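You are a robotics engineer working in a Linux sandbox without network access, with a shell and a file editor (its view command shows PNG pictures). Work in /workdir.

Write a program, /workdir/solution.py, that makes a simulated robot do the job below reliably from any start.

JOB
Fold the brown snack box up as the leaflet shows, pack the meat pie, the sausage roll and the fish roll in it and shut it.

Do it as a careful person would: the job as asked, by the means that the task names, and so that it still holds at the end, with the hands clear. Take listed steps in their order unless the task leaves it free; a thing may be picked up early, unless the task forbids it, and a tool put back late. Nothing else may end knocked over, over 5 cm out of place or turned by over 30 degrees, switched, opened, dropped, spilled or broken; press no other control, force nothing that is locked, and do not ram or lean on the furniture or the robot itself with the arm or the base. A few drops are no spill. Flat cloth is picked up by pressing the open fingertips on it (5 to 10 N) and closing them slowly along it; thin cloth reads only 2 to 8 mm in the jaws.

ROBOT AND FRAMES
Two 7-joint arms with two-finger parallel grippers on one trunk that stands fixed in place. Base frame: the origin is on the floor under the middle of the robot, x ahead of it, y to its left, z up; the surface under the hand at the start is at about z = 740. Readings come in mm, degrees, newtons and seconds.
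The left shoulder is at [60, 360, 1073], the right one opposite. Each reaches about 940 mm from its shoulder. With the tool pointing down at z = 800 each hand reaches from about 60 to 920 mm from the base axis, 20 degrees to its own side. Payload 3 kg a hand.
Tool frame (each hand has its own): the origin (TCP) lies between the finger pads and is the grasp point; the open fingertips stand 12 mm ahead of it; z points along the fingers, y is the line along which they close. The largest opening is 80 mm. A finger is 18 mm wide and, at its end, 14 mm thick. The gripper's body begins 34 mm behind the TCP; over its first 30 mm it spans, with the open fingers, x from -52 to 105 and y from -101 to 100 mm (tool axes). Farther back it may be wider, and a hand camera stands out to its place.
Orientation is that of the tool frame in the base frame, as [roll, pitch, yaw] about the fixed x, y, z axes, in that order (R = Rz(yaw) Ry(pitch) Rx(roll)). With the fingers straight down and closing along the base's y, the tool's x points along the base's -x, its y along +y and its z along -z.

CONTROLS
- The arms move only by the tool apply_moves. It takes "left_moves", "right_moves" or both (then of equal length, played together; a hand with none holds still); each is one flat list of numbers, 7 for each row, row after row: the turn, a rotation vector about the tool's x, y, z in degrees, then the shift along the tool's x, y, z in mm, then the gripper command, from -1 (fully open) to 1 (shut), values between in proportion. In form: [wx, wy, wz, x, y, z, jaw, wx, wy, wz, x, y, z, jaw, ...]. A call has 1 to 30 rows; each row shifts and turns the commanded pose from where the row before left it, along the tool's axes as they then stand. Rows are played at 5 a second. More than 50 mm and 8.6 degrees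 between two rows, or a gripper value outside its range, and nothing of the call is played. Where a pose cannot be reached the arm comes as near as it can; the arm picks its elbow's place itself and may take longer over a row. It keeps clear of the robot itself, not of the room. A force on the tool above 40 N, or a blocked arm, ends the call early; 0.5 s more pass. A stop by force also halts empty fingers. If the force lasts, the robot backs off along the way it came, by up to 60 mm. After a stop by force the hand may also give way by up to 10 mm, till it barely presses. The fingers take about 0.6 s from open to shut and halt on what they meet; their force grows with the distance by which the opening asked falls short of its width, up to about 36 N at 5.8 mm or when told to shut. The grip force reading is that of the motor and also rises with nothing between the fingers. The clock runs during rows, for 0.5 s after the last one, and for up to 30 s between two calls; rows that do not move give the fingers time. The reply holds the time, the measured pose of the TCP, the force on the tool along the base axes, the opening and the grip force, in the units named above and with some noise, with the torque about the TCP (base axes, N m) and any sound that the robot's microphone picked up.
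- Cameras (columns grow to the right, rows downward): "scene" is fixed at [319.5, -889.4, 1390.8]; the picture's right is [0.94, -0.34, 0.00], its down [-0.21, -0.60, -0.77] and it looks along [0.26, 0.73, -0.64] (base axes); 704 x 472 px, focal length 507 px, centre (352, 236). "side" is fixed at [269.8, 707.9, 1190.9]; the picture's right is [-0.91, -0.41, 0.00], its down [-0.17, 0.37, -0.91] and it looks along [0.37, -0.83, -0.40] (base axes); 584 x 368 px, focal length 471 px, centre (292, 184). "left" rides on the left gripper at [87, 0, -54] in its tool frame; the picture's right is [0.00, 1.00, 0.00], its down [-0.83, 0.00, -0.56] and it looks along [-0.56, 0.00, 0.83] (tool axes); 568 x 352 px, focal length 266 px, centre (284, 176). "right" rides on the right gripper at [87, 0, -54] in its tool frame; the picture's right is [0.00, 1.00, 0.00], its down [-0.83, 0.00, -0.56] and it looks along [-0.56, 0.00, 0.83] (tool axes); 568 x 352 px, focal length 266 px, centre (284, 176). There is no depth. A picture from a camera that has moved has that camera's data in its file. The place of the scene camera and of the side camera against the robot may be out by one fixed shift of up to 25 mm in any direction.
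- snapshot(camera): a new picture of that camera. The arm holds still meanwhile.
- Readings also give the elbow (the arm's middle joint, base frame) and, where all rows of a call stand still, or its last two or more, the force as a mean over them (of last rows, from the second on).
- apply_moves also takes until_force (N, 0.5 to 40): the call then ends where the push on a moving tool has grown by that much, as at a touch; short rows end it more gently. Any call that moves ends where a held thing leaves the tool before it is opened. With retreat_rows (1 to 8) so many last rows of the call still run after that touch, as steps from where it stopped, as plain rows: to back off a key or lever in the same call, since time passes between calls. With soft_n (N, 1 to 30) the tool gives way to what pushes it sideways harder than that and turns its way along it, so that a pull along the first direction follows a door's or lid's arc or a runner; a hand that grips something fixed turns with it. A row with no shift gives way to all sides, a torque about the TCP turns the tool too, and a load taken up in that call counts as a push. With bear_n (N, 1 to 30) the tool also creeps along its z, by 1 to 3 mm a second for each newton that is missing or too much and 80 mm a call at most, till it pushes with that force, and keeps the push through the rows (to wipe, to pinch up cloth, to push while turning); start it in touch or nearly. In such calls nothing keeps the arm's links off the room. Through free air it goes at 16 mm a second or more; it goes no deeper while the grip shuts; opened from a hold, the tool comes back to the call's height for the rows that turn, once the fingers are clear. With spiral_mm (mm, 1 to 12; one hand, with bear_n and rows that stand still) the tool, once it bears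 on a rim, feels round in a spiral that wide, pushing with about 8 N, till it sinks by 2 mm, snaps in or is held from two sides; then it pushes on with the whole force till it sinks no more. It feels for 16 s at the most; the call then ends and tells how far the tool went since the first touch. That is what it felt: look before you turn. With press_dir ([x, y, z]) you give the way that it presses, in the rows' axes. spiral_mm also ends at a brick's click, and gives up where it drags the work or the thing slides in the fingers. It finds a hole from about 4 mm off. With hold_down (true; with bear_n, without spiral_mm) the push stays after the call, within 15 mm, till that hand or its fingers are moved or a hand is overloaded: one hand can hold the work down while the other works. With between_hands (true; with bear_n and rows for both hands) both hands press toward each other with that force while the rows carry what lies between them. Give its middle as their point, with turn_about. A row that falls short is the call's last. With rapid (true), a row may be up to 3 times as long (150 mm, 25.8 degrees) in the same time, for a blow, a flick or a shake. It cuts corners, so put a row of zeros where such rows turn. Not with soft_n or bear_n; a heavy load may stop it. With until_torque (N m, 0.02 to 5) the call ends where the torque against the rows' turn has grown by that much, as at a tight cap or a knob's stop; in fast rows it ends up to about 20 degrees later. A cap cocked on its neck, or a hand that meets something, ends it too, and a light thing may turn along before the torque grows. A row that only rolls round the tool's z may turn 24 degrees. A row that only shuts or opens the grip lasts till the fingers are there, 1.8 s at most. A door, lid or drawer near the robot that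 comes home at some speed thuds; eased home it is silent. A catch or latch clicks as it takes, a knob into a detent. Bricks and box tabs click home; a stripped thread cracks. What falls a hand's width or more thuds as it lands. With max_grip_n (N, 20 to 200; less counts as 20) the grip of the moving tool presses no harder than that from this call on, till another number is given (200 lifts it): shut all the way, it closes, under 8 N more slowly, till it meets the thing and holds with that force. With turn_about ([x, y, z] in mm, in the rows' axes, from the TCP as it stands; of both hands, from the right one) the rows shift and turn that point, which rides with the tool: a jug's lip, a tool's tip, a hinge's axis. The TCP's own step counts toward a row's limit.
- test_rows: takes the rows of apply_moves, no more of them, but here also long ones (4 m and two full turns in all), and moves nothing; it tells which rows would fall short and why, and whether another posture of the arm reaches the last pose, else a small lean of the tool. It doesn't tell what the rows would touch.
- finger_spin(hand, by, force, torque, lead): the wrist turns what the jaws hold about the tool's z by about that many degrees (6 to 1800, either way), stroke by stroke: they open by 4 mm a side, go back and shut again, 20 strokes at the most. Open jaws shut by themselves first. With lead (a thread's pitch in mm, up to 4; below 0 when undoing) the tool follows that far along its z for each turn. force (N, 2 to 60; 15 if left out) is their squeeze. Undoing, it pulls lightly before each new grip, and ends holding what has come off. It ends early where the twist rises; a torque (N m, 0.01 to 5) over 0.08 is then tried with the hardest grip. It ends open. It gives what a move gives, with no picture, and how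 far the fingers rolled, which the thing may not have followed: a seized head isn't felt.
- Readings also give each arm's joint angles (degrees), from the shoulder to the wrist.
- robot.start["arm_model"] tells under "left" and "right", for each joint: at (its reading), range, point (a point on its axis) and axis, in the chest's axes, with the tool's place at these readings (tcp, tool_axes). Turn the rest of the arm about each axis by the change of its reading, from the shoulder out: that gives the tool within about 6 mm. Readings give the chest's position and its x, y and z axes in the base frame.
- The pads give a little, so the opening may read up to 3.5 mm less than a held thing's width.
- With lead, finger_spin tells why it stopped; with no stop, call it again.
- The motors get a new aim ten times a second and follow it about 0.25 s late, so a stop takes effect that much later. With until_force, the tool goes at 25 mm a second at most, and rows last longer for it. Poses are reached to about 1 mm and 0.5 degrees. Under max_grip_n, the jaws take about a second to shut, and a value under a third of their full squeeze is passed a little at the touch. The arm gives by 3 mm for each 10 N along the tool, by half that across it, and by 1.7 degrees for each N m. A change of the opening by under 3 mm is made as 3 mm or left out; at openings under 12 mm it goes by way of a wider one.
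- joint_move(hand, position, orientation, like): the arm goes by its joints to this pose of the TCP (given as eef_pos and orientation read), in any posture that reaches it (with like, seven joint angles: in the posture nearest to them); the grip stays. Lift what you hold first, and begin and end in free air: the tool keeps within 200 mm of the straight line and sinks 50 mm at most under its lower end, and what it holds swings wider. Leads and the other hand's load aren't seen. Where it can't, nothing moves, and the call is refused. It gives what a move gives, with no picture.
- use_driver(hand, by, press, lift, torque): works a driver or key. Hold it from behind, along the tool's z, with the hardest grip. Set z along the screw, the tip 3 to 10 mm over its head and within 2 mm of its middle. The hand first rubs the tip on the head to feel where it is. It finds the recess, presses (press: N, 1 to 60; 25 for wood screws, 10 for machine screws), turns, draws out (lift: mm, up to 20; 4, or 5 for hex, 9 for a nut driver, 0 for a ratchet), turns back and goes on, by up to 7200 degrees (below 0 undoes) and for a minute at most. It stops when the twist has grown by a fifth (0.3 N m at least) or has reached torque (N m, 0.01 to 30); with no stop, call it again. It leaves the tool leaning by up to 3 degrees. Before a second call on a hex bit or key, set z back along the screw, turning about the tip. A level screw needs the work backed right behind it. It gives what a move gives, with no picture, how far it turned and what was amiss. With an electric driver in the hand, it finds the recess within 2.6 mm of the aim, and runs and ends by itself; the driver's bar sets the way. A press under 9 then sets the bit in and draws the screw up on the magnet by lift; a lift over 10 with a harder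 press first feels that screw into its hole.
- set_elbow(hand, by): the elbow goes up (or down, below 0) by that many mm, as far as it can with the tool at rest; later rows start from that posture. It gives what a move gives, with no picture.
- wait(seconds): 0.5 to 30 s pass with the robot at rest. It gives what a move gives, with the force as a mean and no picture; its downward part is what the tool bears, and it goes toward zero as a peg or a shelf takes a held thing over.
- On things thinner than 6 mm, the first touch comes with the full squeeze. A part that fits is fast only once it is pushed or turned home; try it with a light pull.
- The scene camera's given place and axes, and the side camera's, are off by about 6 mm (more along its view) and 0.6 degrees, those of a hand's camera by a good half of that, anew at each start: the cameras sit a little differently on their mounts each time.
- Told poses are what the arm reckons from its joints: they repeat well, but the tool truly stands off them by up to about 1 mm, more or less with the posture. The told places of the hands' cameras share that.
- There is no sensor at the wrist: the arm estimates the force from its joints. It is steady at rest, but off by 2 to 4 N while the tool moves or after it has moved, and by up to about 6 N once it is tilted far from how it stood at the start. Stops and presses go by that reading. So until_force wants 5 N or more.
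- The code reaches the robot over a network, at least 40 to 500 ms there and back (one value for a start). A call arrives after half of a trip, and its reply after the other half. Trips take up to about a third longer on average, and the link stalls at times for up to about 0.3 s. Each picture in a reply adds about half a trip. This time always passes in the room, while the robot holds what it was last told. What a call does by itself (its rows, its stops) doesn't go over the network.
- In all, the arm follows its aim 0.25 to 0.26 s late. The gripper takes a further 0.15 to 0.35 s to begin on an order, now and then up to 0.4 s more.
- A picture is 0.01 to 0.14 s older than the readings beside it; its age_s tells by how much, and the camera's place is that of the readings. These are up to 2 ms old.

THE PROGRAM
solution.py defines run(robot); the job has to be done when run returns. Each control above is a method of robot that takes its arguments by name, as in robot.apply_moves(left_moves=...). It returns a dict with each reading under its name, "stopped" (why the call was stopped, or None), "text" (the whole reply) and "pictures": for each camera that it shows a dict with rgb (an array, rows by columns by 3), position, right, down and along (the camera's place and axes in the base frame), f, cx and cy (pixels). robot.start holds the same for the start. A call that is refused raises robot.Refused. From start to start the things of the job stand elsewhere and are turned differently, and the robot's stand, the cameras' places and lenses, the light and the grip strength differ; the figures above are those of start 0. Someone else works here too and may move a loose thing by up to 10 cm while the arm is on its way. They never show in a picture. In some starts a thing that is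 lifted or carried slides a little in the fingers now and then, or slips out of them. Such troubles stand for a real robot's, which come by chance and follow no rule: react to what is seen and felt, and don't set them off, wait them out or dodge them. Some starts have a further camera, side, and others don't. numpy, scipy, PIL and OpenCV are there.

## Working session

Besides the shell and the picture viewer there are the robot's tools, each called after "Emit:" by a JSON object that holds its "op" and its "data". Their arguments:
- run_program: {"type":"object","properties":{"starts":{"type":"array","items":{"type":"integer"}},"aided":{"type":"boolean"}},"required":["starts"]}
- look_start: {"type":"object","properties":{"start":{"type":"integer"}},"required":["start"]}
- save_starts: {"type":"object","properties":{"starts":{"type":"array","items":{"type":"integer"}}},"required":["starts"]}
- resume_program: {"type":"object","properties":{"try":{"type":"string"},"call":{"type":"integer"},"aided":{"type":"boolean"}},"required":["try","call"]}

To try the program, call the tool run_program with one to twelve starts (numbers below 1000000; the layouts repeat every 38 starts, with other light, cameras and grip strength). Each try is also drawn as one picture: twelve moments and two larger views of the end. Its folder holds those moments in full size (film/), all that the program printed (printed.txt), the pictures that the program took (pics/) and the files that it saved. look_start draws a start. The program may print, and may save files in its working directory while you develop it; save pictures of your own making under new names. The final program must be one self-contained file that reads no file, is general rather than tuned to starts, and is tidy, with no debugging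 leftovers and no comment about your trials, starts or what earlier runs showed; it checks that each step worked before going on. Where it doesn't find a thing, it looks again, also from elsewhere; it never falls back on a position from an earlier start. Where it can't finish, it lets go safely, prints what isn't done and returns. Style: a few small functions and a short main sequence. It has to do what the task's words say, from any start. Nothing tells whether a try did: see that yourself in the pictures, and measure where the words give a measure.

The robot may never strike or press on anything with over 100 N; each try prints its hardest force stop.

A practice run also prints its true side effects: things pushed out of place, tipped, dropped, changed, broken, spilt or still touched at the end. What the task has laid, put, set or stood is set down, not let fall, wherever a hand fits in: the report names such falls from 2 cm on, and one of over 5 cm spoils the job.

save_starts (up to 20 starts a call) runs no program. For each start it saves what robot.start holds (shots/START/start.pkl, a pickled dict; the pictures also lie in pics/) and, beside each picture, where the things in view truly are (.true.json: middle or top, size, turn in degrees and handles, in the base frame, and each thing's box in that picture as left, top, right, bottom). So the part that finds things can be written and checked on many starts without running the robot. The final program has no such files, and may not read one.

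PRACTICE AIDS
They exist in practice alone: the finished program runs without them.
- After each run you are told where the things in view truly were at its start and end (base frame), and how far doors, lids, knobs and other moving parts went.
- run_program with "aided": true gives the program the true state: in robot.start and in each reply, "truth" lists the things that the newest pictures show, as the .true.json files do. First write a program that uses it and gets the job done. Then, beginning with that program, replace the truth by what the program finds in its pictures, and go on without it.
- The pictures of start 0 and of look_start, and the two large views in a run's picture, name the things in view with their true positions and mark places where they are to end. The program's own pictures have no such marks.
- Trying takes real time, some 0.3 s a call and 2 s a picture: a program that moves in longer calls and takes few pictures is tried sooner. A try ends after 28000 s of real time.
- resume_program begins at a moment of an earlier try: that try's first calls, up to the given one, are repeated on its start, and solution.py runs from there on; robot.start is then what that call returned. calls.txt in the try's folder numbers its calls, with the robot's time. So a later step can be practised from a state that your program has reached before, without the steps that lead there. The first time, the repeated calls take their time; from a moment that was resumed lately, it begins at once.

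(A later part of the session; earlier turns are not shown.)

```bash
cd /workdir; for s in 20 25 30; do echo "== $s"; sed -n '/pack the sausage/,/FAILED/p' runs/121_start$s/log.txt | sed 's/| R [^|]*|//' | cut -c1-190; done; echo == 30 pie; sed -n '/pack the meat/,/pack the saus/p' runs/121_start30/log.txt | sed 's/| R [^|]*|//' | cut -c1-190
```

```text
== 20
[742] pack the sausage roll
  [752] sight z=150 fish roll [ 639.8  279.1 -113. ] off [1.3 0.5 0. ] err [ 0.4 -1.2] 0
  [754] sight z=150 sausage roll [542.2 263.2 -89.9] off [0.1 0.2 0.3] err [-1.2 -0.8] 0
  [758] sight z=42 sausage roll [542.1 262.5 -90.1] off [0.7 0.2 0.2] err [-0.5 -0.9] -0
    shut 37.6 36.3 1.4
    hold 37.6 36.3 1.4 moved 4.0 of 89 ('sausage roll', 17.0)
    hold 37.6 37.0 3.4 moved 6.8 of 93 ('sausage roll', 32.0)
    [781.5] L 46,19,7,-90,0,0,38 e 0,0,19 F -1,1,2 37.0/3 q 42,-5,7,-57  stopped in row 2 (left hand): the force on the tool changed by as much as was asked; the commanded pose now lies on t
    [783.7] L 46,19,7,-90,0,0,38 e 0,0,17 F -1,0,0 37.0/3 q 42,-5,7,-57  stopped in row 1 (left hand): the force on the tool changed by as much as was asked; the commanded pose now lies on t
    [786.2] L 46,19,7,-90,0,0,38 e 0,0,9 F 0,0,1 37.0/3 q 42,-5,7,-57  stopped in row 1 (left hand): the force on the tool changed by as much as was asked; the commanded pose now lies on the
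  FAILED something lies where the sausage roll has to go
== 25
[687] pack the sausage roll
  [696] sight z=150 fish roll [682.8 298.4 -83.6] off [1.6 1.4 0. ] err [ 1.5 -0.4] -1
  [697] sight z=150 sausage roll [820.1 348.  -90.3] off [0.9 3.1 0.5] err [1.  0.2] -0
  [700] sight z=42 sausage roll [819.6 347.8 -90.4] off [0.2 0.5 0.1] err [ 1.2 -0.4] -0
    shut 37.6 36.3 1.7
    hold 37.6 36.3 2.0 moved 3.6 of 105 ('sausage roll', 17.0)
    hold 37.6 36.6 2.2 moved 6.9 of 108 ('sausage roll', 31.0)
    [723.2] L 46,19,7,-90,0,0,38 e -1,0,17 F 2,0,-1 36.6/3 q 18,18,-22,-38  stopped in row 2 (left hand): the force on the tool changed by as much as was asked; the commanded pose now lies o
    [725.3] L 46,19,7,-90,0,0,38 e -1,0,11 F 1,0,-1 36.3/2 q 18,18,-22,-38  stopped in row 1 (left hand): the force on the tool changed by as much as was asked; the commanded pose now lies o
    [727.0] L 46,19,7,-90,0,0,38 e 0,0,11 F 2,0,-1 36.3/2 q 18,18,-22,-38  stopped in row 1 (left hand): the force on the tool changed by as much as was asked; the commanded pose now lies on
  FAILED something lies where the sausage roll has to go
== 30
[812] pack the sausage roll
  [822] sight z=150 sausage roll [667.7 376.5   0.1] off [1.2 1.3 0.1] err [-1.3 -0.5] 0
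  [826] sight z=42 sausage roll [667.7 376.3   0. ] off [0.  0.2 0.1] err [-1.3 -0.7] 0
    shut 37.6 36.3 0.8
    hold 37.6 36.3 1.4 moved 2.1 of 81 ('sausage roll', 17.0)
    hold 37.6 36.6 2.7 moved 10.8 of 83 ('sausage roll', 30.0)
    [853.0] L 46,19,7,-90,0,0,38 e 0,0,17 F 0,-2,-3 36.3/2 q 24,10,-12,-50  stopped in row 2 (left hand): the force on the tool changed by as much as was asked; the commanded pose now lies o
    [855.7] L 46,19,7,-90,0,0,38 e 1,-1,11 F 0,0,0 36.6/4 q 24,10,-12,-50  stopped in row 1 (left hand): the force on the tool changed by as much as was asked; the commanded pose now lies on
    [858.3] L 46,19,7,-90,0,0,38 e 0,0,9 F 1,0,0 36.6/3 q 24,10,-12,-50  stopped in row 1 (left hand): the force on the tool changed by as much as was asked; the commanded pose now lies on t
  FAILED something lies where the sausage roll has to go
== 30 pie
[700] pack the meat pie
  [713] look [585.  -24.8   0.3] err [-1.6  0.6 -0. ] n=407 fwl=88/90 iw=176/179 bw=22/22 fl=58/59 ns=88/90 nw=94/93 nfe=83/90 nbe=96/? fs=89/? fw=93/93 ffe=84/90 fbe=96/? q3 23 22
  [725] sight z=150 meat pie [555.3 492.  -90.2] off [2.9 2.4 0. ] err [ 1.  -0.7] -0
  [729] sight z=42 meat pie [555.2 492.1 -90.1] off [0.  0.1 0.1] err [ 0.9 -0.8] -0
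    shut 52.6 52.9 0.5
    hold 52.6 52.9 0.9 moved 0.9 of 73 ('meat pie', 19.0)
    [741.7] L -37,170,40,-90,0,0,53 e 10,347,1 F 1,-2,0 52.5/0 q -14,-1,0,-105  stopped in row 7 (left hand): the held thing left the tool; the commanded pose is now the measured one
    hold 52.6 52.5 0.0 moved -73.5 of 74 ('fish roll', -1.0)
  FAILED the meat pie has slipped
    [756.8] L -27,517,4,-90,0,0,53 e 0,0,11 F -1,-3,0 52.5/0 q -15,0,0,-106  stopped in row 1 (left hand): the force on the tool changed by as much as was asked; the commanded pose now lies 
  [764] look [585.2 -24.6   0.3] err [-1.4  0.8 -0. ] n=403 fwl=89/90 iw=176/179 bw=22/22 fl=58/59 ns=88/90 nw=94/93 nfe=83/90 nbe=96/? fs=89/? fw=93/93 ffe=84/90 fbe=96/? q3 21 20
  [776] sight z=150 meat pie [555.4 490.9 -89.4] off [2.4 2.4 0.5] err [ 1.1 -0.6] -0
  [780] sight z=42 meat pie [555.5 491.3 -89.2] off [0.3 0.1 0.2] err [ 0.7 -0.5] -0
    [784.6] L -27,516,2,-90,0,0,52 e -1,1,0 F 1,-2,2 51.1/2 q -13,-2,2,-106  stopped in row 3 (left hand): the held thing left the tool; the commanded pose is now the measured one
    shut 52.2 51.1 2.0
    hold 51.1 51.1 2.6 moved 0.9 of 70 ('meat pie', 19.0)
    hold 51.1 51.1 2.3 moved -0.0 of 71 ('meat pie', 38.0)
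  [812] sight z=150 meat pie [542.9  -9.  -87.6] off [3.2 5.2 2.1] err [ 4.  -1.1] 1
[812] pack the sausage roll
```

```bash
cd /workdir; sed -n '/clear the table/,$p' runs/121_start26/log.txt | sed 's/| R [^|]*|//' | cut -c1-170 | grep -v "^  \[.*look" | sed -n 9,75p; echo == 15; sed -n '/pack the fish/,/shut the lid/p' runs/121_start15/log.txt | sed 's/| R [^|]*|//' | cut -c1-150
```

```text
    [90.9] L -47,391,2,-110,0,0,53 e 0,0,1 F 0,0,0 51.7/2 q -4,19,-32,-51  stopped in row 3 (left hand): the held thing left the tool; the commanded pose is now the measu
    shut 52.6 51.5 1.5
    hold 51.5 51.5 2.5 moved 0.6 of 80 ('meat pie', 18.0)
  [116] sight z=150 fish roll [815.4 129.8  16.3] off [1.  0.9 0.2] err [-0.6  0. ] 0
  [121] sight z=42 sausage roll [850.2  71.2  14.3] off [17.  66.1  2. ] err [ 109.3 -293.3] -76
  [124] sight z=156 fish roll [863.6  71.5  14.1] off [13.1  3.   0.2] err [-2.4  0.1] 0
  [129] sight z=50 fish roll [865.7  71.6  14.1] off [2.  0.4 0. ] err [-0.4 -0.3] 0
    [135.0] L 251,191,11,-1,-10,-14,31 e -1,0,-1 F 0,1,-2 30.8/1 q 11,34,-38,41  stopped in row 1 (left hand): the held thing left the tool; the commanded pose is now the
    shut 29.4 29.2 1.3
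    hold 29.4 29.1 0.5 moved 27.0 of 81 ('fish roll', 4.0)
    [148.8] L 251,191,11,-1,-10,-14,31 e -1,0,0 F -1,0,0 30.8/1 q 13,21,-26,40  stopped in row 1 (left hand): the held thing left the tool; the commanded pose is now the 
    shut 29.6 29.2 1.8
    hold 29.6 29.2 1.1 moved 18.1 of 80 ('fish roll', 11.0)
    shut 29.6 29.2 1.3
    hold 29.6 29.2 1.4 moved 15.3 of 82 ('fish roll', 10.0)
    [171.9] L 255,191,11,-1,-10,-14,48 e -4,0,0 F -1,1,0 48.5/0 q 19,1,-2,34  left hand out of reach, approached as far as the arm can: row 10 (row 10: the arm is stretch
  FAILED hand out of reach, approached as far as the arm can: row 10 (row 10: the arm is stretched; short by 3.0 mm and 0.0 degrees)
  [190] sight z=155 fish roll [866.6  73.8  12.8] off [1.9 0.2 0.2] err [-2.4  0.3] -0
  [195] sight z=50 fish roll [868.9  73.7  12.7] off [2.2 0.5 0.2] err [-0.2 -0.2] -0
    [201.1] L 254,193,11,-2,-10,-14,30 e 0,1,0 F -2,2,0 30.3/2 q 17,8,-8,34  stopped in row 1 (left hand): the held thing left the tool; the commanded pose is now the mea
    shut 29.1 28.7 1.8
    hold 29.1 28.6 1.4 moved 12.2 of 85 ('fish roll', 13.0)
    [215.0] L 256,193,11,-2,-10,-14,31 e -2,0,1 F -1,0,0 30.4/1 q 19,3,-4,33  stopped in row 1 (left hand): the held thing left the tool; the commanded pose is now the me
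    shut 29.1 28.9 2.1
    hold 29.1 28.7 1.0 moved 11.9 of 86 ('fish roll', 13.0)
    [225.4] L 258,193,11,-2,-10,-14,48 e -4,0,1 F 0,1,-1 48.3/0 q 19,0,0,32  left hand out of reach, approached as far as the arm can: row 10 (row 10: the arm is stretche
  FAILED hand out of reach, approached as far as the arm can: row 10 (row 10: the arm is stretched; short by 4.0 mm and 0.0 degrees)
  [244] sight z=155 fish roll [866.8  75.6  11.4] off [1.5 0.1 0.1] err [-2.1  1. ] 0
  [249] sight z=50 fish roll [869.5  75.8  11.3] off [2.7 0.3 0.1] err [0.6 0.7] 0
    shut 29.1 28.7 1.9
    hold 29.1 28.6 1.2 moved 16.9 of 80 ('fish roll', 9.0)
    [267.4] L 257,194,11,-3,-10,-14,31 e -1,1,0 F 0,1,0 30.3/2 q 18,7,-8,32  stopped in row 1 (left hand): the held thing left the tool; the commanded pose is now the mea
    shut 29.1 29.6 0.7
    hold 29.1 29.4 0.0 moved 45.7 of 77 ('fish roll', -1.0)
    shut 28.6 28.6 1.3
    hold 28.6 28.4 0.0 moved 43.7 of 75 ('fish roll', 0.0)
    shut 28.6 28.6 1.0
    hold 28.6 28.2 0.0 moved 42.2 of 71 ('fish roll', -1.0)
    shut 28.6 28.2 1.0
    hold 28.6 27.9 0.0 moved 42.5 of 67 ('fish roll', 0.0)
    shut 28.4 27.9 1.1
    hold 28.4 27.5 0.1 moved 41.2 of 65 ('fish roll', -1.0)
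  FAILED the fish roll does not stay in the fingers
== 15
[789] pack the fish roll
  [797] sight z=150 fish roll [641.9 285.8 -75.7] off [0.9 0.4 0.5] err [-1.5  1.3] 0
  [800] sight z=42 fish roll [641.9 285.9 -75.6] off [0.1 0.  0.1] err [-1.7  1.3] 0
    shut 29.2 29.1 0.1
    hold 29.2 29.1 0.0 moved 24.0 of 105 ('fish roll', 0.0)
    shut 28.9 27.5 0.3
    hold 28.9 27.5 1.1 moved 7.8 of 105 ('fish roll', 14.0)
    shut 29.2 27.7 0.6
    hold 29.2 27.7 0.1 moved 9.8 of 111 ('fish roll', 11.0)
    shut 29.4 27.8 0.3
    hold 29.4 27.8 0.1 moved 23.2 of 119 ('fish roll', 0.0)
    shut 28.6 27.1 1.1
    hold 28.6 27.2 1.1 moved 3.1 of 119 ('fish roll', 17.0)
    hold 28.6 27.1 1.2 moved 2.1 of 122 ('fish roll', 35.0)
  [870] sight z=150 fish roll [509.3 -81.9   0.4] off [2.4 0.5 0.1] err [1.3 1.1] 0
  [878] look [499.5 -19.8   0.2] err [-0.4  1.9  0.2] n=416 fwl=90/90 iw=176/179 bw=21/23 l=-0/-2 fl=58/60 ns=89/90 nw=92/92 nfe=83/90 nbe=96/? fs=89/
[878] shut the lid
```

```bash
cd /workdir; for s in 21 25; do echo "== $s"; sed -n '/loosen the crease/,/turn in the front/p' runs/121_start$s/log.txt | cut -c1-260; done; sed -n 135,200p src/e_steps.py
```

```text
== 21
[148] loosen the crease of the inner wall
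  [160] look [ 496.7 -114.9    0.4] err [ 1.3 -2.3  0.1] n=208 ns=91/90 nfe=-34/-36 nbe=-37/-36 q3 26 20
  [184] look [ 498.5 -115.4    0.2] err [ 1.1 -2.8 -0.1] n=210 iw=16/16 ns=91/90 nfe=-34/-36 nbe=-37/-36 q3 28 19
[184] fold up the far side
    [193.5] L -16,70,157,-90,0,25,0 e -60,0,-67 F 1,0,-1 0.0/18 q 16,31,-14,-34 | R 108,-75,3,180,0,20,0 e 0,1,3 F -2,-1,1 0.0/16 q -9,27,-18,-154 | stopped in row 6 (left hand): the held thing left the tool; the commanded pose is now the measured one
  [210] look [ 499.8 -114.     0.2] err [ 1.4 -2.4 -0.1] n=208 iw=14/16 ns=91/72 nfe=-34/-36 nbe=-37/? q3 28 20
  [238] look [ 500.  -114.3    0.2] err [ 1.3 -2.6 -0.1] n=197 iw=15/16 ns=91/72 nfe=-34/-36 nbe=-37/? fbe=-22/? q3 28 21
  [265] look [ 502.1 -112.9    0.4] err [ 1.5 -2.5  0. ] n=202 iw=15/16 ns=91/86 nfe=-34/-36 nbe=-37/? fs=15/? fbe=-22/? q3 31 22
    [285.7] L -25,35,0,0,-12,0,0 e -1,0,5 F -1,0,9 0.0/18 q 28,17,-6,46 | R 58,-35,8,180,0,25,0 e 2,0,8 F -7,-2,20 0.0/16 q -11,34,-19,-148 |
  [294] look [ 500.5 -114.3   -0.6] err [ 1.5 -2.7  0.1] n=214 iw=15/16 ns=91/86 nfe=-34/-36 nbe=-37/? fs=89/? ffe=-28/-29 fbe=-27/-27 q3 33 23
[294] turn in the front ears
== 25
[116] loosen the crease of the inner wall
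  [127] look [ 495.3 -115.3    0.2] err [-0.4 -2.9 -0.2] n=310 ns=90/88 nfe=-28/-30 nbe=-31/-30 q3 30 26
  [150] look [ 494.9 -114.8    0.3] err [-0.7 -2.5 -0.1] n=315 iw=15/14 ns=89/88 nfe=-28/-30 nbe=-31/-30 q3 27 17
[150] fold up the far side
    [160.2] L -16,70,157,-90,0,25,0 e -47,0,-45 F 2,-1,1 0.0/26 q 12,34,-8,-40 | R 108,-75,3,180,0,20,0 e 1,0,3 F 0,0,1 0.0/24 q -9,27,-18,-153 | stopped in row 9 (left hand): the held thing left the tool; the commanded pose is now the measured one
    [169.9] L -98,70,98,-90,0,-4,36 e 8,-1,-44 F 3,0,-2 19.2/0 q 28,19,-30,-16 | R 108,-75,43,180,0,20,0 e 0,0,-1 F 1,0,-1 0.0/24 q -11,29,-17,-154 | stopped in row 20 (left hand): the force on the tool passed its limit at 45 N (the readings are from after the
  FAILED stopped in row 20 (left hand): the force on the tool passed its limit at 45 N (the readings are from after the stop); the commanded pose is now the measured one
  [176] look [ 497.8 -113.2   -0.4] err [-0.9 -2.9 -0.1] n=319 iw=15/14 ns=89/87 nfe=-28/-30 nbe=-31/-30 q3 28 20
  [200] look [ 497.7 -112.4   -0.2] err [-0.4 -2.8 -0.1] n=303 iw=15/14 ns=86/86 nfe=-28/-30 nbe=-31/? fs=18/? q3 28 19
    [220.4] L -25,35,0,0,-12,0,0 e -1,0,5 F -1,-1,8 0.0/23 q 29,16,-4,43 | R 58,-35,8,180,0,25,0 e 2,0,9 F 0,-2,23 0.0/26 q -10,33,-18,-148 |
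  [228] look [ 496.6 -112.6   -0.8] err [-0.6 -2.8 -0.3] n=309 iw=14/14 ns=86/86 nfe=-28/-30 nbe=-31/? fs=88/? ffe=-30/-30 fbe=-29/-27 q3 30 22
[228] turn in the front ears
    outside = moved(way[0], *22 * unit(side.way))
    cell.move(hover(holder), [level(outside, 130)] + [moved(outside, z=z) for z in (50, 20, 8, 3, 0)])
    cell.move(press(holder, -3))
    sweep(cell, way, arc(side, 160, 80, 8) + [side.at(35, 90, 25)])


def fold_near_side(cell):
    sweep_side(cell, Section(-91.5, 5, 180, 0, 53.2), pose(30, 75, 0, -180, rx=-12), 0)


def break_crease(cell, hands, grip, holder, depth, pivot, tilt, share):
    """Raise a panel that lies too flat to get under: hold it down and tip the rest of the box up about its crease."""
    lifter, presser = hands
    take_wall(cell, lifter, grip, **{presser: hover(holder)})
    cell.move(**{presser: press(holder, depth)})
    way = [tipped(grip, pivot, part, share) for part in np.linspace((0, 0), tilt, 16)]
    cell.move(**{lifter: way[1:] + [way[-1]] * 15})
    cell.move(**{lifter: way[:6:-1] + [way[6]] * 3 + way[6::-1] + leave_wall(grip, 36),
                 presser: [level(holder, depth)] * 9 + unpress(holder) + [level(holder, 40)]})


def work_place(cell):
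    x = max(495, cell.edge + 40)
    return x, -115 - 0.9 * (x - 495)


def crease_inner_wall(cell):
    shift(cell, *work_place(cell))
    break_crease(cell, ('right', 'left'), pose(-93.5, -58, 35, 90, rx=20), pose(35, 157, 0, -90), -1.5,
                 (0, 149.5, HALF), (-48, 0), 0.7)


def fold_far_side(cell):
    if cell.angle('far side') < 9:
        shift(cell, *work_place(cell))
        break_crease(cell, ('left', 'right'), pose(-94, 70, 38, -90, ry=-4), pose(108, -75, 0, 180, ry=20), -0.5,
                     (91.5, 0, HALF), (0, 44), 0.65)
        cell.look({'far side': 16})
    sweep_side(cell, Section(91.5, -35, 0, 180, 53.2), pose(-25, 35, 0, 0, rx=-12), 15)


def turn_ear(cell, hands, holder, sx, sy):
    """Take an ear of a standing side and turn it in about its upright crease."""
    turner, presser = hands

    def at(angle):
        spot = placed((0, 45 * sy), (91.5 * sx, 93.2 * sy, angle * sx * sy))
        yaw = sx * sy * (angle - 90) - 180 * (sx < 0 < sy)  # the left wrist has more room turned the other way round
        return pose(*spot, 25, yaw)
    around = moved(at(0), x=18 * sx, gap=60)
    cell.move(**{turner: [level(around, 130), moved(around, z=55), around], presser: [level(holder, 7)]})
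    cell.move(**{presser: press(holder, 0)})
    cell.move(**{turner: [moved(at(0), x=x * sx, gap=gap) for x, gap in ((12, 44), (6, 28), (0, 16), (0, 0), (0, 0))]})
    expect_card(cell, turner)
    angles = *np.linspace(0, 144, 19), *[144] * 15, *np.linspace(144, 82, 9)
    cell.move(**{turner: [at(angle) for angle in angles]})
    expect_card(cell, turner)
    cell.move(**{turner: leave_wall(at(82), 24), presser: unpress(holder)})


def turn_ears(cell, hands, holder, end, sy):
    cell.move(**{hands[1]: hover(holder)[:3]})
    for side, sx in (('far', 1), ('near', -1)):
        ear = 3 + CREASES.index(f'{side} {end} ear')
        if cell.box[ear] < 60:
            turn_ear(cell, hands, holder, sx, sy)
```

```bash
cd /workdir; ls; wc -l src/*.py; cat src/f_pack.py
```

```text
dev
mk.py
pics
runs
shots
solution.py
src
start0
   63 src/a_head.py
  168 src/b_vision.py
   23 src/c_pastry.py
  210 src/d_motion.py
  342 src/e_steps.py
  303 src/f_pack.py
   70 src/g_main.py
   93 src/z_debug.py
 1272 total


# ---------------------------------------------------------------- pastries

# The rim is the height of the outline seen from above, the gaps are the gentlest and the firmest opening to grip with,
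# and the give is how far, in pixels of the hand's camera, it may settle in a sound grip.
Pastry = namedtuple('Pastry', 'width slenderness rim slot gaps give')
PASTRIES = {'meat pie': Pastry(57, 2.0, 7.5, (-37, 19, -90), (52.6, 50), 3),
            'sausage roll': Pastry(38, 2.9, 19, (46, 19, -90), (36.2, 34.2), 7),
            'fish roll': Pastry(30, 3.9, 17, (9, -60, 0), (28.3, 26.9), 5)}
LOW, HIGH = 38, 72  # the heights that take a pastry over the others and over the box's wall


def footprint(place, length=115, width=55):
    return placed(np.mgrid[-0.5:0.5:11j, -0.5:0.5:9j].reshape(2, -1).T * (length, width), place)


def offset(place, other):
    """How far the other place is off: along, across and turned."""
    return np.abs([*placed(other[:2] - place[:2], (0, 0, -place[2])), (other[2] - place[2] + 90) % 180 - 90])


def grasp_at(place, gap):
    """The grasp in a pastry's frame. Far from the shoulder the hand has to lean back to get there."""
    x, y = SHOULDER['left'] - place[:2]
    lean = np.degrees(np.arcsin(np.clip((np.hypot(x, y) - 790) / 219, 0, 0.4)))
    return level(pose(0, 0, 0, 0, *lean * unit(np.degrees(np.arctan2(y, x)) - place[2] + 90), gap), 2.5)


def vantage_views(cell):
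    for x, y in ((0, 250), (60, 450), (0, 0), (200, 250)):
        cell.rise(130)
        cell.go(BASE, [pose(cell.edge + x, y, 380, 0, gap=80)] * 2)
        yield cell.view('left')


def unlikeness(blob, kind):
    return abs(blob.slenderness - PASTRIES[kind].slenderness)


def sight(cell, place):
    """The kind and place of the pastry nearest to where one is expected."""
    view = cell.view('left')
    seen = [blob for blob in blobs(view, cell.box) if np.linalg.norm(blob.place[:2] - place[:2]) < 130]
    if not seen:
        return None, place
    blob = min(seen, key=lambda blob: np.linalg.norm(blob.place[:2] - place[:2]))
    kind = min(PASTRIES, key=partial(unlikeness, blob))
    middle = view.ground(view.project(np.r_[blob.place[:2], 12]), PASTRIES[kind].rim)
    return kind, np.r_[middle, place[2] + (blob.place[2] - place[2] + 90) % 180 - 90]


def close_in(cell, place, kinds):
    """Come down over a pastry of one of these kinds, aiming anew till it is seen right under the open jaws."""
    for _ in range(4):
        cell.go(place, [moved(level(grasp_at(place, 80), 30), back=120)] * 2)
        kind, found = sight(cell, place)
        if (offset(place, found) > (30, 30, 20)).any():
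            place = found
            continue
        if kind not in kinds:
            break
        grasp = grasp_at(found, PASTRIES[kind].width + 18)
        cell.go(found, [level(grasp, 100), level(grasp, 62)])
        cell.go(found, [level(grasp, 42)] * 2, until_force=6)
        check, place = sight(cell, found)
        if check and (offset(found, place) < (12, 5, 8)).all():
            return kind, found
        cell.rise(130)
    return None, place


def covered(points, pastries):
    return any((np.abs(placed(points - place[:2], (0, 0, -place[2]))) < (58, width / 2)).all(1).any()
               for place, width, _ in pastries)


def make_room(cell, pastry, seen):
    """Push a pastry along its length if a neighbour lies where the fingers have to go. Returns its place."""
    (place, width, _), others = pastry, [other for other in seen if other is not pastry]
    ends = [end for end in (1, -1) if not covered(footprint(place, 230, 26) + 25 * end * unit(place[2]), others)]
    if not ends or not covered(footprint(place, 22, width + 44), others):
        return place
    end = min(ends, key=lambda end: np.linalg.norm(placed((80 * end, 0), place) - (cell.edge + 150, 330)))
    finger = moved(grasp_at(place, 12), x=-80 * end, z=2)
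    cell.go(place, [moved(finger, z=130), moved(finger, z=40)])
    if lower(cell, place, finger):
        cell.go(place, [moved(finger, x=94 * end)], until_force=8)
    cell.rise(130)
    return np.r_[placed((80 * end, 0), place), place[2]]


def lower(cell, frame, p):
    """Go down to a pose, or to a touch just short of it. Returns False where something is in the way."""
    for _ in range(3):
        if cell.go(frame, [p, p], until_force=6):
            return True
        cell.go(BASE, [moved(cell.aim[0], z=1.5)])
        if cell.aim[0, 2] < p[2] + 8:
            return True
    return False


def pastry_end(cell):
    """How far the pastry between the jaws reaches up the hand camera's picture. That stays while it is held."""
    view = cell.view('left')
    x, y = int(view.picture['cx']), int(view.picture['cy'])
    strip = view.warm[y + 60:y - 115:-1, x - 20:x + 20].mean(1)
    return (strip * np.cumprod(ndimage.maximum_filter1d(strip, 5) > 0.2)).sum()


def pinch(cell, grasp, gap):
    """Close the jaws from this base pose to about that gap. Returns the opening to go on asking for.

    Jaws that are stopped short of their order press on hard, which a slim roll does not stand. For these they make
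    their smallest step, 3 mm, from right beside it, and the order is eased while they are under way.
    """
    if gap > 45:
        cell.go(BASE, [moved(grasp, gap=gap)] * 9)
        return np.clip(cell.reading['left_opening'], gap - 1.5, gap)
    cell.go(BASE, [moved(grasp, gap=gap + 5.6)])
    cell.go(BASE, [moved(grasp, gap=cell.reading['left_opening'] - 2.5)])
    eased = cell.reading['left_opening'] - 1.25
    cell.go(BASE, [moved(grasp, z=1, gap=eased - 1.2)] + [moved(grasp, z=z, gap=eased) for z in (0, 1, 0)])
    return eased


def take(cell, kind, place):
    """Grip the pastry under the open jaws and try the hold with a low bounce. Returns the grasp and the pastry's end.

    Where it stays behind, the next grip is closer. Where it tips, the next one also goes toward the end that sank.
    """
    width, *_, gaps, give = PASTRIES[kind]
    if not lower(cell, place, grasp_at(place, width + 18)):
        raise Failed(f'something is in the way beside the {kind}')
    grasp = np.r_[0, 0, cell.aim[0, 2], grasp_at(place, width)[3:]]
    for _ in range(6):
        grasp[6] = pinch(cell, in_base(grasp, place), np.interp(cell.slips[kind], (0, 7), gaps))
        end, cell.loaded = pastry_end(cell), True
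        cell.go(place, [moved(grasp, z=z) for z in (3, 5, 19, 19, 5, 5, 19, 19, 19, 19)])
        change = pastry_end(cell) - end
        if abs(change) < give:
            return grasp, end
        cell.slips[kind] += 1
        loose = moved(grasp, gap=width + 18)
        grasp[0] += 2 * np.sign(change) * (change < 19)
        cell.go(place, [moved(loose, z=z, gap=grasp[6]) for z in (13, 8, 5, 3, 1, 0)] + [loose] * 3
                + [moved(grasp, gap=width + 18)] * 2)
        cell.loaded = False
    raise Failed(f'the {kind} does not stay in the fingers')


def glide(start, end, pace):
    """Steps that ease off from the start and in to the end."""
    rows = 4 + int(np.max(np.abs(end - start) / pace))
    return [start + share * (end - start) for share in np.sin(np.linspace(0, np.pi / 2, rows)[1:]) ** 2]


def carry(cell, grasp, place, goal, height=LOW):
    lifted = moved(grasp, z=height)
    rise = glide(cell.aim[0], in_base(lifted, place), 5)
    cell.go(BASE, rise + [in_base(lifted, frame) for frame in glide(place, goal, (16, 16, 8))])


def transfer(cell, kind, place, goal, height=LOW, floor=0., halt=None):
    """Carry a pastry at this height and set it down on a floor of that height, or else take it back.

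    With a halt, it stays low up to there, where the hold is looked at once more.
    """
    grasp, end = take(cell, kind, place)
    if halt is not None:
        carry(cell, grasp, place, halt)
        if abs(pastry_end(cell) - end) > 2.5 * PASTRIES[kind].give:
            cell.slips[kind] += 1
            carry(cell, grasp, halt, place)
            raise Failed(f'the {kind} has slipped')
    carry(cell, grasp, place if halt is None else halt, goal, height)
    if not lower(cell, goal, moved(grasp, z=floor + 2)):
        carry(cell, grasp, goal, place, height)
        raise Failed(f'something lies where the {kind} has to go')
    loose, cell.loaded = moved(cell.aim[0], gap=PASTRIES[kind].width + 7), False
    cell.go(BASE, [loose, loose, level(loose, 80)], step=20)


def work_zone(cell):
    """The part of the table that the card and the hands go over while the box is folded."""
    far = max(500, cell.edge + 105) + 210
    card = np.vstack(outlines(cell.box))[:, :2]
    corners = [(300, -600), (far, -600), (far, 150), (300, 150), placed((125, 195), cell.box[:3])]
    return cv2.convexHull(np.vstack([card, corners]).astype(np.float32))


def in_the_way(place, zone, margin):
    near = max(cv2.pointPolygonTest(zone, point.tolist(), True) for point in footprint(place)) > -margin
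    return near or np.linalg.norm(place[:2] - SHOULDER['left']) > 800 - margin


def parking_spot(view, place, width, zone):
    spots = np.insert(np.mgrid[400:880:12, 0:660:12].reshape(2, -1).T, 2, -90, axis=1)
    for margin in (40, 0):
        for spot in spots[np.linalg.norm(spots[:, :2] - place[:2], axis=1).argsort()]:
            ground = np.insert(footprint(spot, 135 + margin, width + 54 + margin), 2, 0, axis=1)
            if sample(view.green, view.project(ground)).min() > 0.5 and not in_the_way(spot, zone, 38):
                return spot.astype(float)
    raise Failed('there is no free spot on the table')


def clear_table(cell):
    """Set aside the pastries that lie where the card has to go, or too far off to be packed with the hand upright."""
    zone = work_zone(cell)
    for _ in range(7):
        for view in vantage_views(cell):
            seen = blobs(view, cell.box)
            if len(seen) >= len(PASTRIES):
                break
        blocking = [pastry for pastry in seen if in_the_way(pastry.place, zone, 18)]
        if not blocking:
            return
        pastry = max(blocking, key=lambda pastry: pastry.place[1])
        kind, place = close_in(cell, make_room(cell, pastry, seen), PASTRIES)
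        if kind:
            transfer(cell, kind, place, parking_spot(view, place, PASTRIES[kind].width, zone))
    raise Failed('a pastry is still in the way')


def slot_of(cell, kind):
    x, y, angle = PASTRIES[kind].slot
    return np.r_[placed((x, y), cell.box[:3]), cell.box[2] + angle]


def fetch(cell, kind):
    packed = [slot_of(cell, other) for other in list(PASTRIES)[:list(PASTRIES).index(kind)]]
    for view in vantage_views(cell):
        seen = blobs(view, cell.box)
        loose = [blob for blob in seen if all((offset(slot, blob.place) > (30, 20, 20)).any() for slot in packed)]
        for pastry in sorted(loose, key=partial(unlikeness, kind=kind)):
            found, place = close_in(cell, make_room(cell, pastry, seen), [kind])
            if found:
                return place
    raise Failed(f'the {kind} is not to be seen')


def pack(cell, kind):
    shift(cell, max(500, cell.edge + 105), -25)
    cell.move(right=[pose(20, -420, 250, 90, gap=80)])
    slot, place = slot_of(cell, kind), fetch(cell, kind)
    halt = np.r_[placed((PASTRIES[kind].slot[0], 170), cell.box[:3]), slot[2]]
    transfer(cell, kind, place, slot, HIGH, 2 * HALF, halt if place[1] > halt[1] else None)
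    cell.go(slot, [pose(0, 0, 150, 0, gap=80)] * 2)
    seen, place = sight(cell, slot)
    if seen != kind or (offset(slot, place) > (12, 8, 12)).any():
        raise Failed(f'the {kind} does not lie in its place')


# ---------------------------------------------------------------- shutting

def lid_point(angle, s, off=0.):
    """(y, z) of the lid's outer face, s from its crease, with the back wall upright."""
    return (-96.4, 54.35) + s * unit(90 - angle) + (HALF + off) * unit(180 - angle)


def on_lid_back(angle, off=0):
    s = np.interp(angle, (0, 42, 60), (165, 90, 55))
    return Section(0, 0, 90, 90).at(*lid_point(angle, s, off), -np.interp(angle, (0, 30), (38, 28)), -9)


def on_flap(lid, flap, s=25, off=0):
    point = lid_point(lid, 183, -HALF) + s * unit(90 - lid - flap) + (HALF + off) * unit(180 - lid - flap)
    return Section(0, 0, 90, -90).at(*point, 22)


def astride_lid(angle, out=0, up=0, gap=60):
    """Open jaws over the box's back edge: one finger steadies the back wall and the other one bears on the lid."""
    rest = 90 - angle
    lean = rest + np.degrees(np.arcsin((unit(rest) @ (12.35, 0.9) + HALF) / gap))
    return FRONT.at(-97 - out, 42 + up, -lean, gap / 2, gap)


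def swing_lid_over(cell):
    lid = Section(0, -96.6, -90, 90, 236)
    way = [lid.on(angle, np.interp(angle, (25, 70), (55, 35)), 18) for angle in np.linspace(17, 90, 22)]
    grip = pose(91.5, 55, 38, -90, rx=-38)
    take_wall(cell, 'left', grip, 24,
              right=[pose(0, -420, 230, 90, rx=20), moved(way[0], y=-70, z=60), moved(way[0], y=-50), way[0]])
    cell.move([moved(grip, z=-z) for z in (1, 2, 3)])
    cell.move(right=way + [on_lid_back(angle) for angle in np.linspace(0, 42, 15)])
    clear = moved(grip, back=35, gap=24)
    cell.move([grip, *leave_wall(grip, 24)[:2], clear, moved(clear, y=90, z=20, gap=0), pose(0, 160, 140, -90, rx=-22)])
    cell.move(right=[on_lid_back(angle) for angle in (*np.linspace(42, 60, 9), *[60] * 5)])


def shut_lid(cell):
    """Swing the lid over, steer its flap in behind the front wall, and press it home."""
    swing_lid_over(cell)
    cell.move([on_flap(60, 58, off=off) for off in (25, 8, 2)] + [on_flap(60, 66), on_flap(60, 75)])
    cell.move(right=[moved(on_lid_back(60), y=-20, z=25), astride_lid(57, 25, 45), astride_lid(57, 12, 8),
                     astride_lid(58, 4), astride_lid(60), astride_lid(60)])
    course = ((61, 83, 25), (62, 90, 27), (64, 96, 29), (66, 102, 30), (68, 104, 30), (70, 105, 30), (72, 105, 30),
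              (74, 105, 30), (76, 105, 30), (78, 103, 26), (80, 100, 21), (82, 97, 15))
    cell.move([on_flap(*key) for key in course], [astride_lid(key[0]) for key in course], step=4)
    cell.move([on_flap(82, 97, 15, off) for off in (2, 4, 8, 16)] + [pose(0, 160, 90, -90, rx=-22)])
    cell.move(right=[astride_lid(angle) for angle in (*range(83, 93), *[92] * 15, 90, 86)]
              + [astride_lid(82, 3), astride_lid(80, 15, 10), astride_lid(80, 40, 100)])
```

```bash
cd /workdir; cat src/d_motion.py src/g_main.py
```

```text
# ---------------------------------------------------------------- moving

DOWN = np.diag([-1., 1, -1])
BASE = np.zeros(3)
ELBOW_OUT = 28  # the third joint's angle that keeps the forearms clear of each other


def pose(x, y, z, yaw, rx=0., ry=0., gap=0.):
    """The middle of the fingertips, the hand's turn about the vertical, its lean about x and y, and its opening."""
    return np.array([x, y, z, yaw, rx, ry, gap], float)


def axes_of(p):
    return turn(p[4], p[5]) @ turn(z=p[3]) @ DOWN


def tcp_of(p):
    return p[:3] + TABLE - 12 * axes_of(p)[:, 2]


def in_base(p, frame):
    return np.r_[placed(p[:2], frame), p[2], p[3] + frame[2], placed(p[4:6], (0, 0, frame[2])), p[6]]


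def moved(p, x=0, y=0, z=0, back=0, gap=None):
    return np.r_[p[:3] + (x, y, z) - back * axes_of(p)[:, 2], p[3:6], p[6] if gap is None else gap]


def level(p, z):
    """The pose with the lowest corner of its fingertips at the height z."""
    return moved(p, z=z - p[2] + np.abs(axes_of(p)[2, :2]) @ (9, 14 + p[6] / 2))


def tipped(p, pivot, tilt, share=1.):
    """The pose swung about a level axis; the hand's own lean follows by this share."""
    return np.r_[pivot + turn(*tilt) @ (p[:3] - pivot), p[3], p[4:6] + share * np.asarray(tilt), p[6]]


def row(start, end):
    axes = axes_of(start)
    spin = Rotation.from_matrix(axes.T @ axes_of(end)).as_rotvec(degrees=True)
    return [*spin, *axes.T @ (tcp_of(end) - tcp_of(start)), np.clip(1 - end[6] / 40, -1, 1)]


class Arms:
    """Plays ways made of poses. `aim` holds both hands' commanded poses, in the base frame."""

    def __init__(self, robot):
        self.robot, self.reading, self.clicks = robot, robot.start, 0
        self.aim = np.array([pose(0, 0, 0, 0, gap=80)] * 2)
        self.aim = self.measured()

    def measured(self):
        poses = self.aim.copy()
        for hand, p in zip(HANDS, poses):
            axes = Rotation.from_euler('xyz', self.reading[hand + '_orientation'], degrees=True).as_matrix()
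            p[:3] = self.reading[hand + '_eef_pos'] + 12 * axes[:, 2] - TABLE
            x, y, z = axes[:, 2]
            p[4:6] = np.degrees(np.arctan2(np.hypot(x, y), -z)) * np.array([y, -x]) / (np.hypot(x, y) + 1e-9)
            x, y, _ = turn(p[4], p[5]).T @ -axes[:, 0]
            p[3] += (np.degrees(np.arctan2(y, x)) - p[3] + 180) % 360 - 180
        return poses

    def split(self, goals, step):
        """Cut the way from the aim through the goals into rows."""
        path, last = [], self.aim
        for goal in goals:
            change = goal - last
            need = max(np.linalg.norm(change[:, :3], axis=1).max() / step,
                       np.linalg.norm(change[:, 3:6], axis=1).max() / 8, 1)
            rows = np.linspace(last, goal, int(np.ceil(need - 1e-6)) + 1)[1:]
            rows[:, :, 6] = goal[:, 6]
            path += list(rows)
            last = goal
        return path

    def play(self, path, **guard):
        poses = np.array([self.aim] + path)
        moves = {hand + '_moves': [float(v) for a, b in zip(poses[:-1, k], poses[1:, k]) for v in row(a, b)]
                 for k, hand in enumerate(HANDS)}
        self.reading, self.aim = self.robot.apply_moves(**moves, **guard), path[-1]
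        self.clicks += self.reading['text'].count('click')
        stop = self.reading['stopped'] or re.search('hand out of reach.*', self.reading['text'])
        if stop:
            self.aim = self.measured()
        return stop and (stop if isinstance(stop, str) else stop.group())

    def go(self, frame, left=(), right=(), step=40, **guard):
        """Move both hands together through their poses. Returns False where the guard ended the move at a touch."""
        ways = [[in_base(p, frame) for p in way] or [aim] for way, aim in zip((left, right), self.aim)]
        goals = [np.array([way[min(k, len(way) - 1)] for way in ways]) for k in range(max(map(len, ways)))]
        path, restarts = self.split(goals, step), 0
        # Jaws that settle on something report a lost hold, and a hand that only holds the card down may feel a jolt.
        passing = ['held thing'] + [f'({hand} hand): the force' for hand, way in zip(HANDS, (left, right)) if not way]
        while path:
            stop = self.play(path[:30], **guard)
            if not stop:
                path = path[30:]
            elif any(reason in stop for reason in passing) and restarts < 6:
                path = self.split(path[int(re.search(r'row (\d+)', stop).group(1)) - 1:], step)
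                restarts += 1 if 'held thing' in stop else 3
            elif guard and 'reach' not in stop:
                return False
            else:
                raise Failed(stop)
        return True

    def swing(self, hand, frame, p, posture=None):
        """Go by the joints, to come out in this posture, or else in the usual one with the elbow a little outward."""
        k, p = HANDS.index(hand), in_base(p, frame)
        if posture is None:
            x, y = p[:2] - SHOULDER[hand]
            side = 2 * k - 1
            bearing, stoop = np.degrees(np.arctan2(side * y, x)), 0.16 * (np.hypot(x, y) - 480)
            posture = bearing - ELBOW_OUT, stoop, ELBOW_OUT, 135 - stoop, -stoop / 2, 50, bearing - side * p[3]
        orientation = Rotation.from_matrix(axes_of(p)).as_euler('xyz', degrees=True)
        self.reading = self.robot.joint_move(hand=hand, position=tcp_of(p).tolist(), orientation=orientation.tolist(),
                                             like=[float(v) for v in posture])
        self.aim[k, :6] = p[:6]
        self.aim = self.measured()

    def rise(self, z):
        self.go(BASE, *([moved(p, z=max(z - p[2], 0))] for p in self.aim))


class Section:
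    """An upright plane across a crease: u runs from (x, y) along `way`, and the hand leans that way."""

    def __init__(self, x, y, way, yaw, length=0., offset=9):
        self.origin, self.way, self.yaw, self.length, self.offset = np.array([x, y]), way, yaw, length, offset

    def at(self, u, z, lean, offset=None, gap=0):
        """The pose whose fingertips have their middle `offset` further out than the point (u, z)."""
        du, dz = unit(-lean) * (self.offset if offset is None else offset)
        return pose(*self.origin + (u + du) * unit(self.way), z + dz, self.yaw, *lean * unit(self.way + 90), gap)

    def on(self, angle, lean=25, bite=10):
        """The side of the fingers against the panel folded to `angle`, their tips `bite` in from its edge."""
        edge = self.length * unit(angle) + HALF * unit(angle - 90) + (0, HALF)
        return self.at(*edge - bite * unit(max(angle, 90 - lean)), lean)


# ---------------------------------------------------------------- keeping track of the box

HOME = {'left': pose(-100, 150, 220, -90, gap=80), 'right': pose(20, -280, 250, 90, gap=80)}
OVERVIEW = pose(410, 230, 380, 0, gap=80), pose(410, -230, 380, 0, gap=80)


def stretch(hand, p):
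    """The distance from the shoulder to the wrist."""
    return np.linalg.norm(p[:3] - 219 * axes_of(p)[:, 2] - (*SHOULDER[hand], 333))


def within_reach(hand, p, reach=740):
    out = p[:2] - SHOULDER[hand]
    return moved(p, *out * min(reach / np.linalg.norm(out) - 1, 0))


class Cell(Arms):
    """The arms and what their cameras have found out: the table's edge, and the box's place and creases."""

    def __init__(self, robot):
        super().__init__(robot)
        self.mounts = {hand: np.zeros(6) for hand in HANDS}
        self.box = np.zeros(3 + len(CREASES))
        self.edge, self.loaded, self.slips = None, False, Counter()

    def move(self, left=(), right=(), **options):
        return self.go(self.box[:3], left, right, **options)

    def angle(self, crease):
        return self.box[3 + CREASES.index(crease)]

    def view(self, hand):
        return View(hand, self.robot.snapshot(camera=hand)['pictures'][hand], self.mounts[hand])

    def views_from(self, left, right):
        self.rise(130)
        self.go(BASE, [within_reach('left', left)] * 2, [within_reach('right', right)] * 2)
        for hand, p in zip(HANDS, self.aim):
            if abs(self.reading[hand + '_joint angles'][2] - ELBOW_OUT) > 10:
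                self.swing(hand, BASE, p)
        return [self.view(hand) for hand in HANDS]

    def fit(self, views, expected):
        """Follow the box from its last state; the creases in `expected` may have come to any angle."""
        state = self.box.copy()
        slack = np.r_[30, 30, 10, np.where(np.abs(state[3:]) > 4, 2, 0.5)]
        places = {3 + CREASES.index(crease): angle for crease, angle in expected.items()}
        state[list(places)], slack[list(places)] = list(places.values()), 5
        state = settle(views, state)
        for k, angle in places.items():
            trials = [np.r_[state[:k], angle + off, state[k + 1:]] for off in np.arange(-angle - 20, 110 - angle, 4)]
            state = max([state] + trials, key=lambda trial: overlap(views, trial) - 6 * abs(trial[k] - angle))
        return fit_edges(views, settle(views, state), slack)

    def look(self, expected=None):
        """Find the box anew, from above its two ends or else from higher up."""
        expected = expected or {}
        views = self.views_from(*(in_base(HOME[hand], self.box[:3]) for hand in HANDS))
        state, support = self.fit(views, expected)
        if support < 70:
            views += self.views_from(*OVERVIEW)
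            self.box = search(views, state)
            state, support = self.fit(views, expected)
        if support < 70:
            raise Failed('the box is not to be seen')
        self.box = state


# ---------------------------------------------------------------- the job

def ears(side, angle):
    return {f'{side} {end} ear': angle for end in ('front', 'back')}


STEPS = [  # what is done, how, and the angles at which the creases should rest after it
    ('find the card', survey, None),
    ('clear the table', clear_table, None),
    ('lay the card along the edge', bring_to_edge, None),
    ('fold up the near side', fold_near_side, {'near side': 89, **ears('near', -32)}),
    ('loosen the crease of the inner wall', crease_inner_wall, {'inner wall': 16}),
    ('fold up the far side', fold_far_side, {'far side': 88, **ears('far', -26)}),
    ('turn in the front ears', turn_front_ears, {'near front ear': 80, 'far front ear': 80}),
    ('turn in the back ears', turn_back_ears, {'near back ear': 80, 'far back ear': 80}),
    ('fold the inner wall', fold_inner_wall, {'inner wall': 84}),
    ('raise the front wall', raise_front_wall, {'front wall': 49, 'inner wall': 82}),
    ('roll the inner wall over', roll_inner_wall, {'front wall': 90, 'inner wall': 180, 'near side': 90, 'far side': 90,
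                                                   'near front ear': 90, 'far front ear': 90}),
    ('tuck in the back ears', tuck_back_ears, {'near back ear': 96, 'far back ear': 96}),
    ('raise the back wall', raise_back_wall, {'back wall': 26}),
    ('fold the near wing', fold_near_wing, {'back wall': 24, 'near wing': 95}),
    ('fold the far wing', fold_far_wing, {'back wall': 24, 'far wing': 95}),
    ('fold the flap', fold_flap, {'back wall': 24, 'flap': 58}),
    ('pack the meat pie', partial(pack, kind='meat pie'), None),
    ('pack the sausage roll', partial(pack, kind='sausage roll'), None),
    ('pack the fish roll', partial(pack, kind='fish roll'), {}),
    ('shut the lid', shut_lid, {'back wall': 90, 'lid': 90, 'flap': 90})]


def attempt(cell, name, action, expected):
    """Do a step and check it; where it went wrong, let go, look at how things stand and try again."""
    for _ in range(3):
        try:
            action(cell)
            if expected is not None:
                cell.look(expected)
            wrong = [crease for crease, angle in (expected or {}).items()
                     if angle > 0 and abs(cell.angle(crease) - angle) > min(14, angle / 2)]
            if not wrong:
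                return True
            print(f'Could not {name}: the {wrong[0]} stands at {cell.angle(wrong[0]):.0f} degrees.')
        except (Failed, cell.robot.Refused) as trouble:
            print(f'Could not {name}: {trouble}.')
            recover(cell)
    return False


def recover(cell):
    """Set down a pastry that is still held, open both hands, draw them back and look at the box."""
    with contextlib.suppress(Failed, cell.robot.Refused):
        if cell.loaded:
            cell.loaded = False
            cell.go(BASE, [level(cell.aim[0], 4)], until_force=6)
        loose = [moved(p, gap=min(max(p[6] + 12, 24), 80)) for p in cell.aim]
        cell.go(BASE, *([p, p, moved(p, back=40)] for p in loose))
    with contextlib.suppress(Failed, cell.robot.Refused):
        if cell.edge:
            cell.look()


def run(robot):
    cell = Cell(robot)
    for k, step in enumerate(STEPS):
        if not attempt(cell, *step):
            print('Not done:', ', '.join(name for name, *_ in STEPS[k:]) + '.')
            return
    print('The box is folded, packed and shut.')
```

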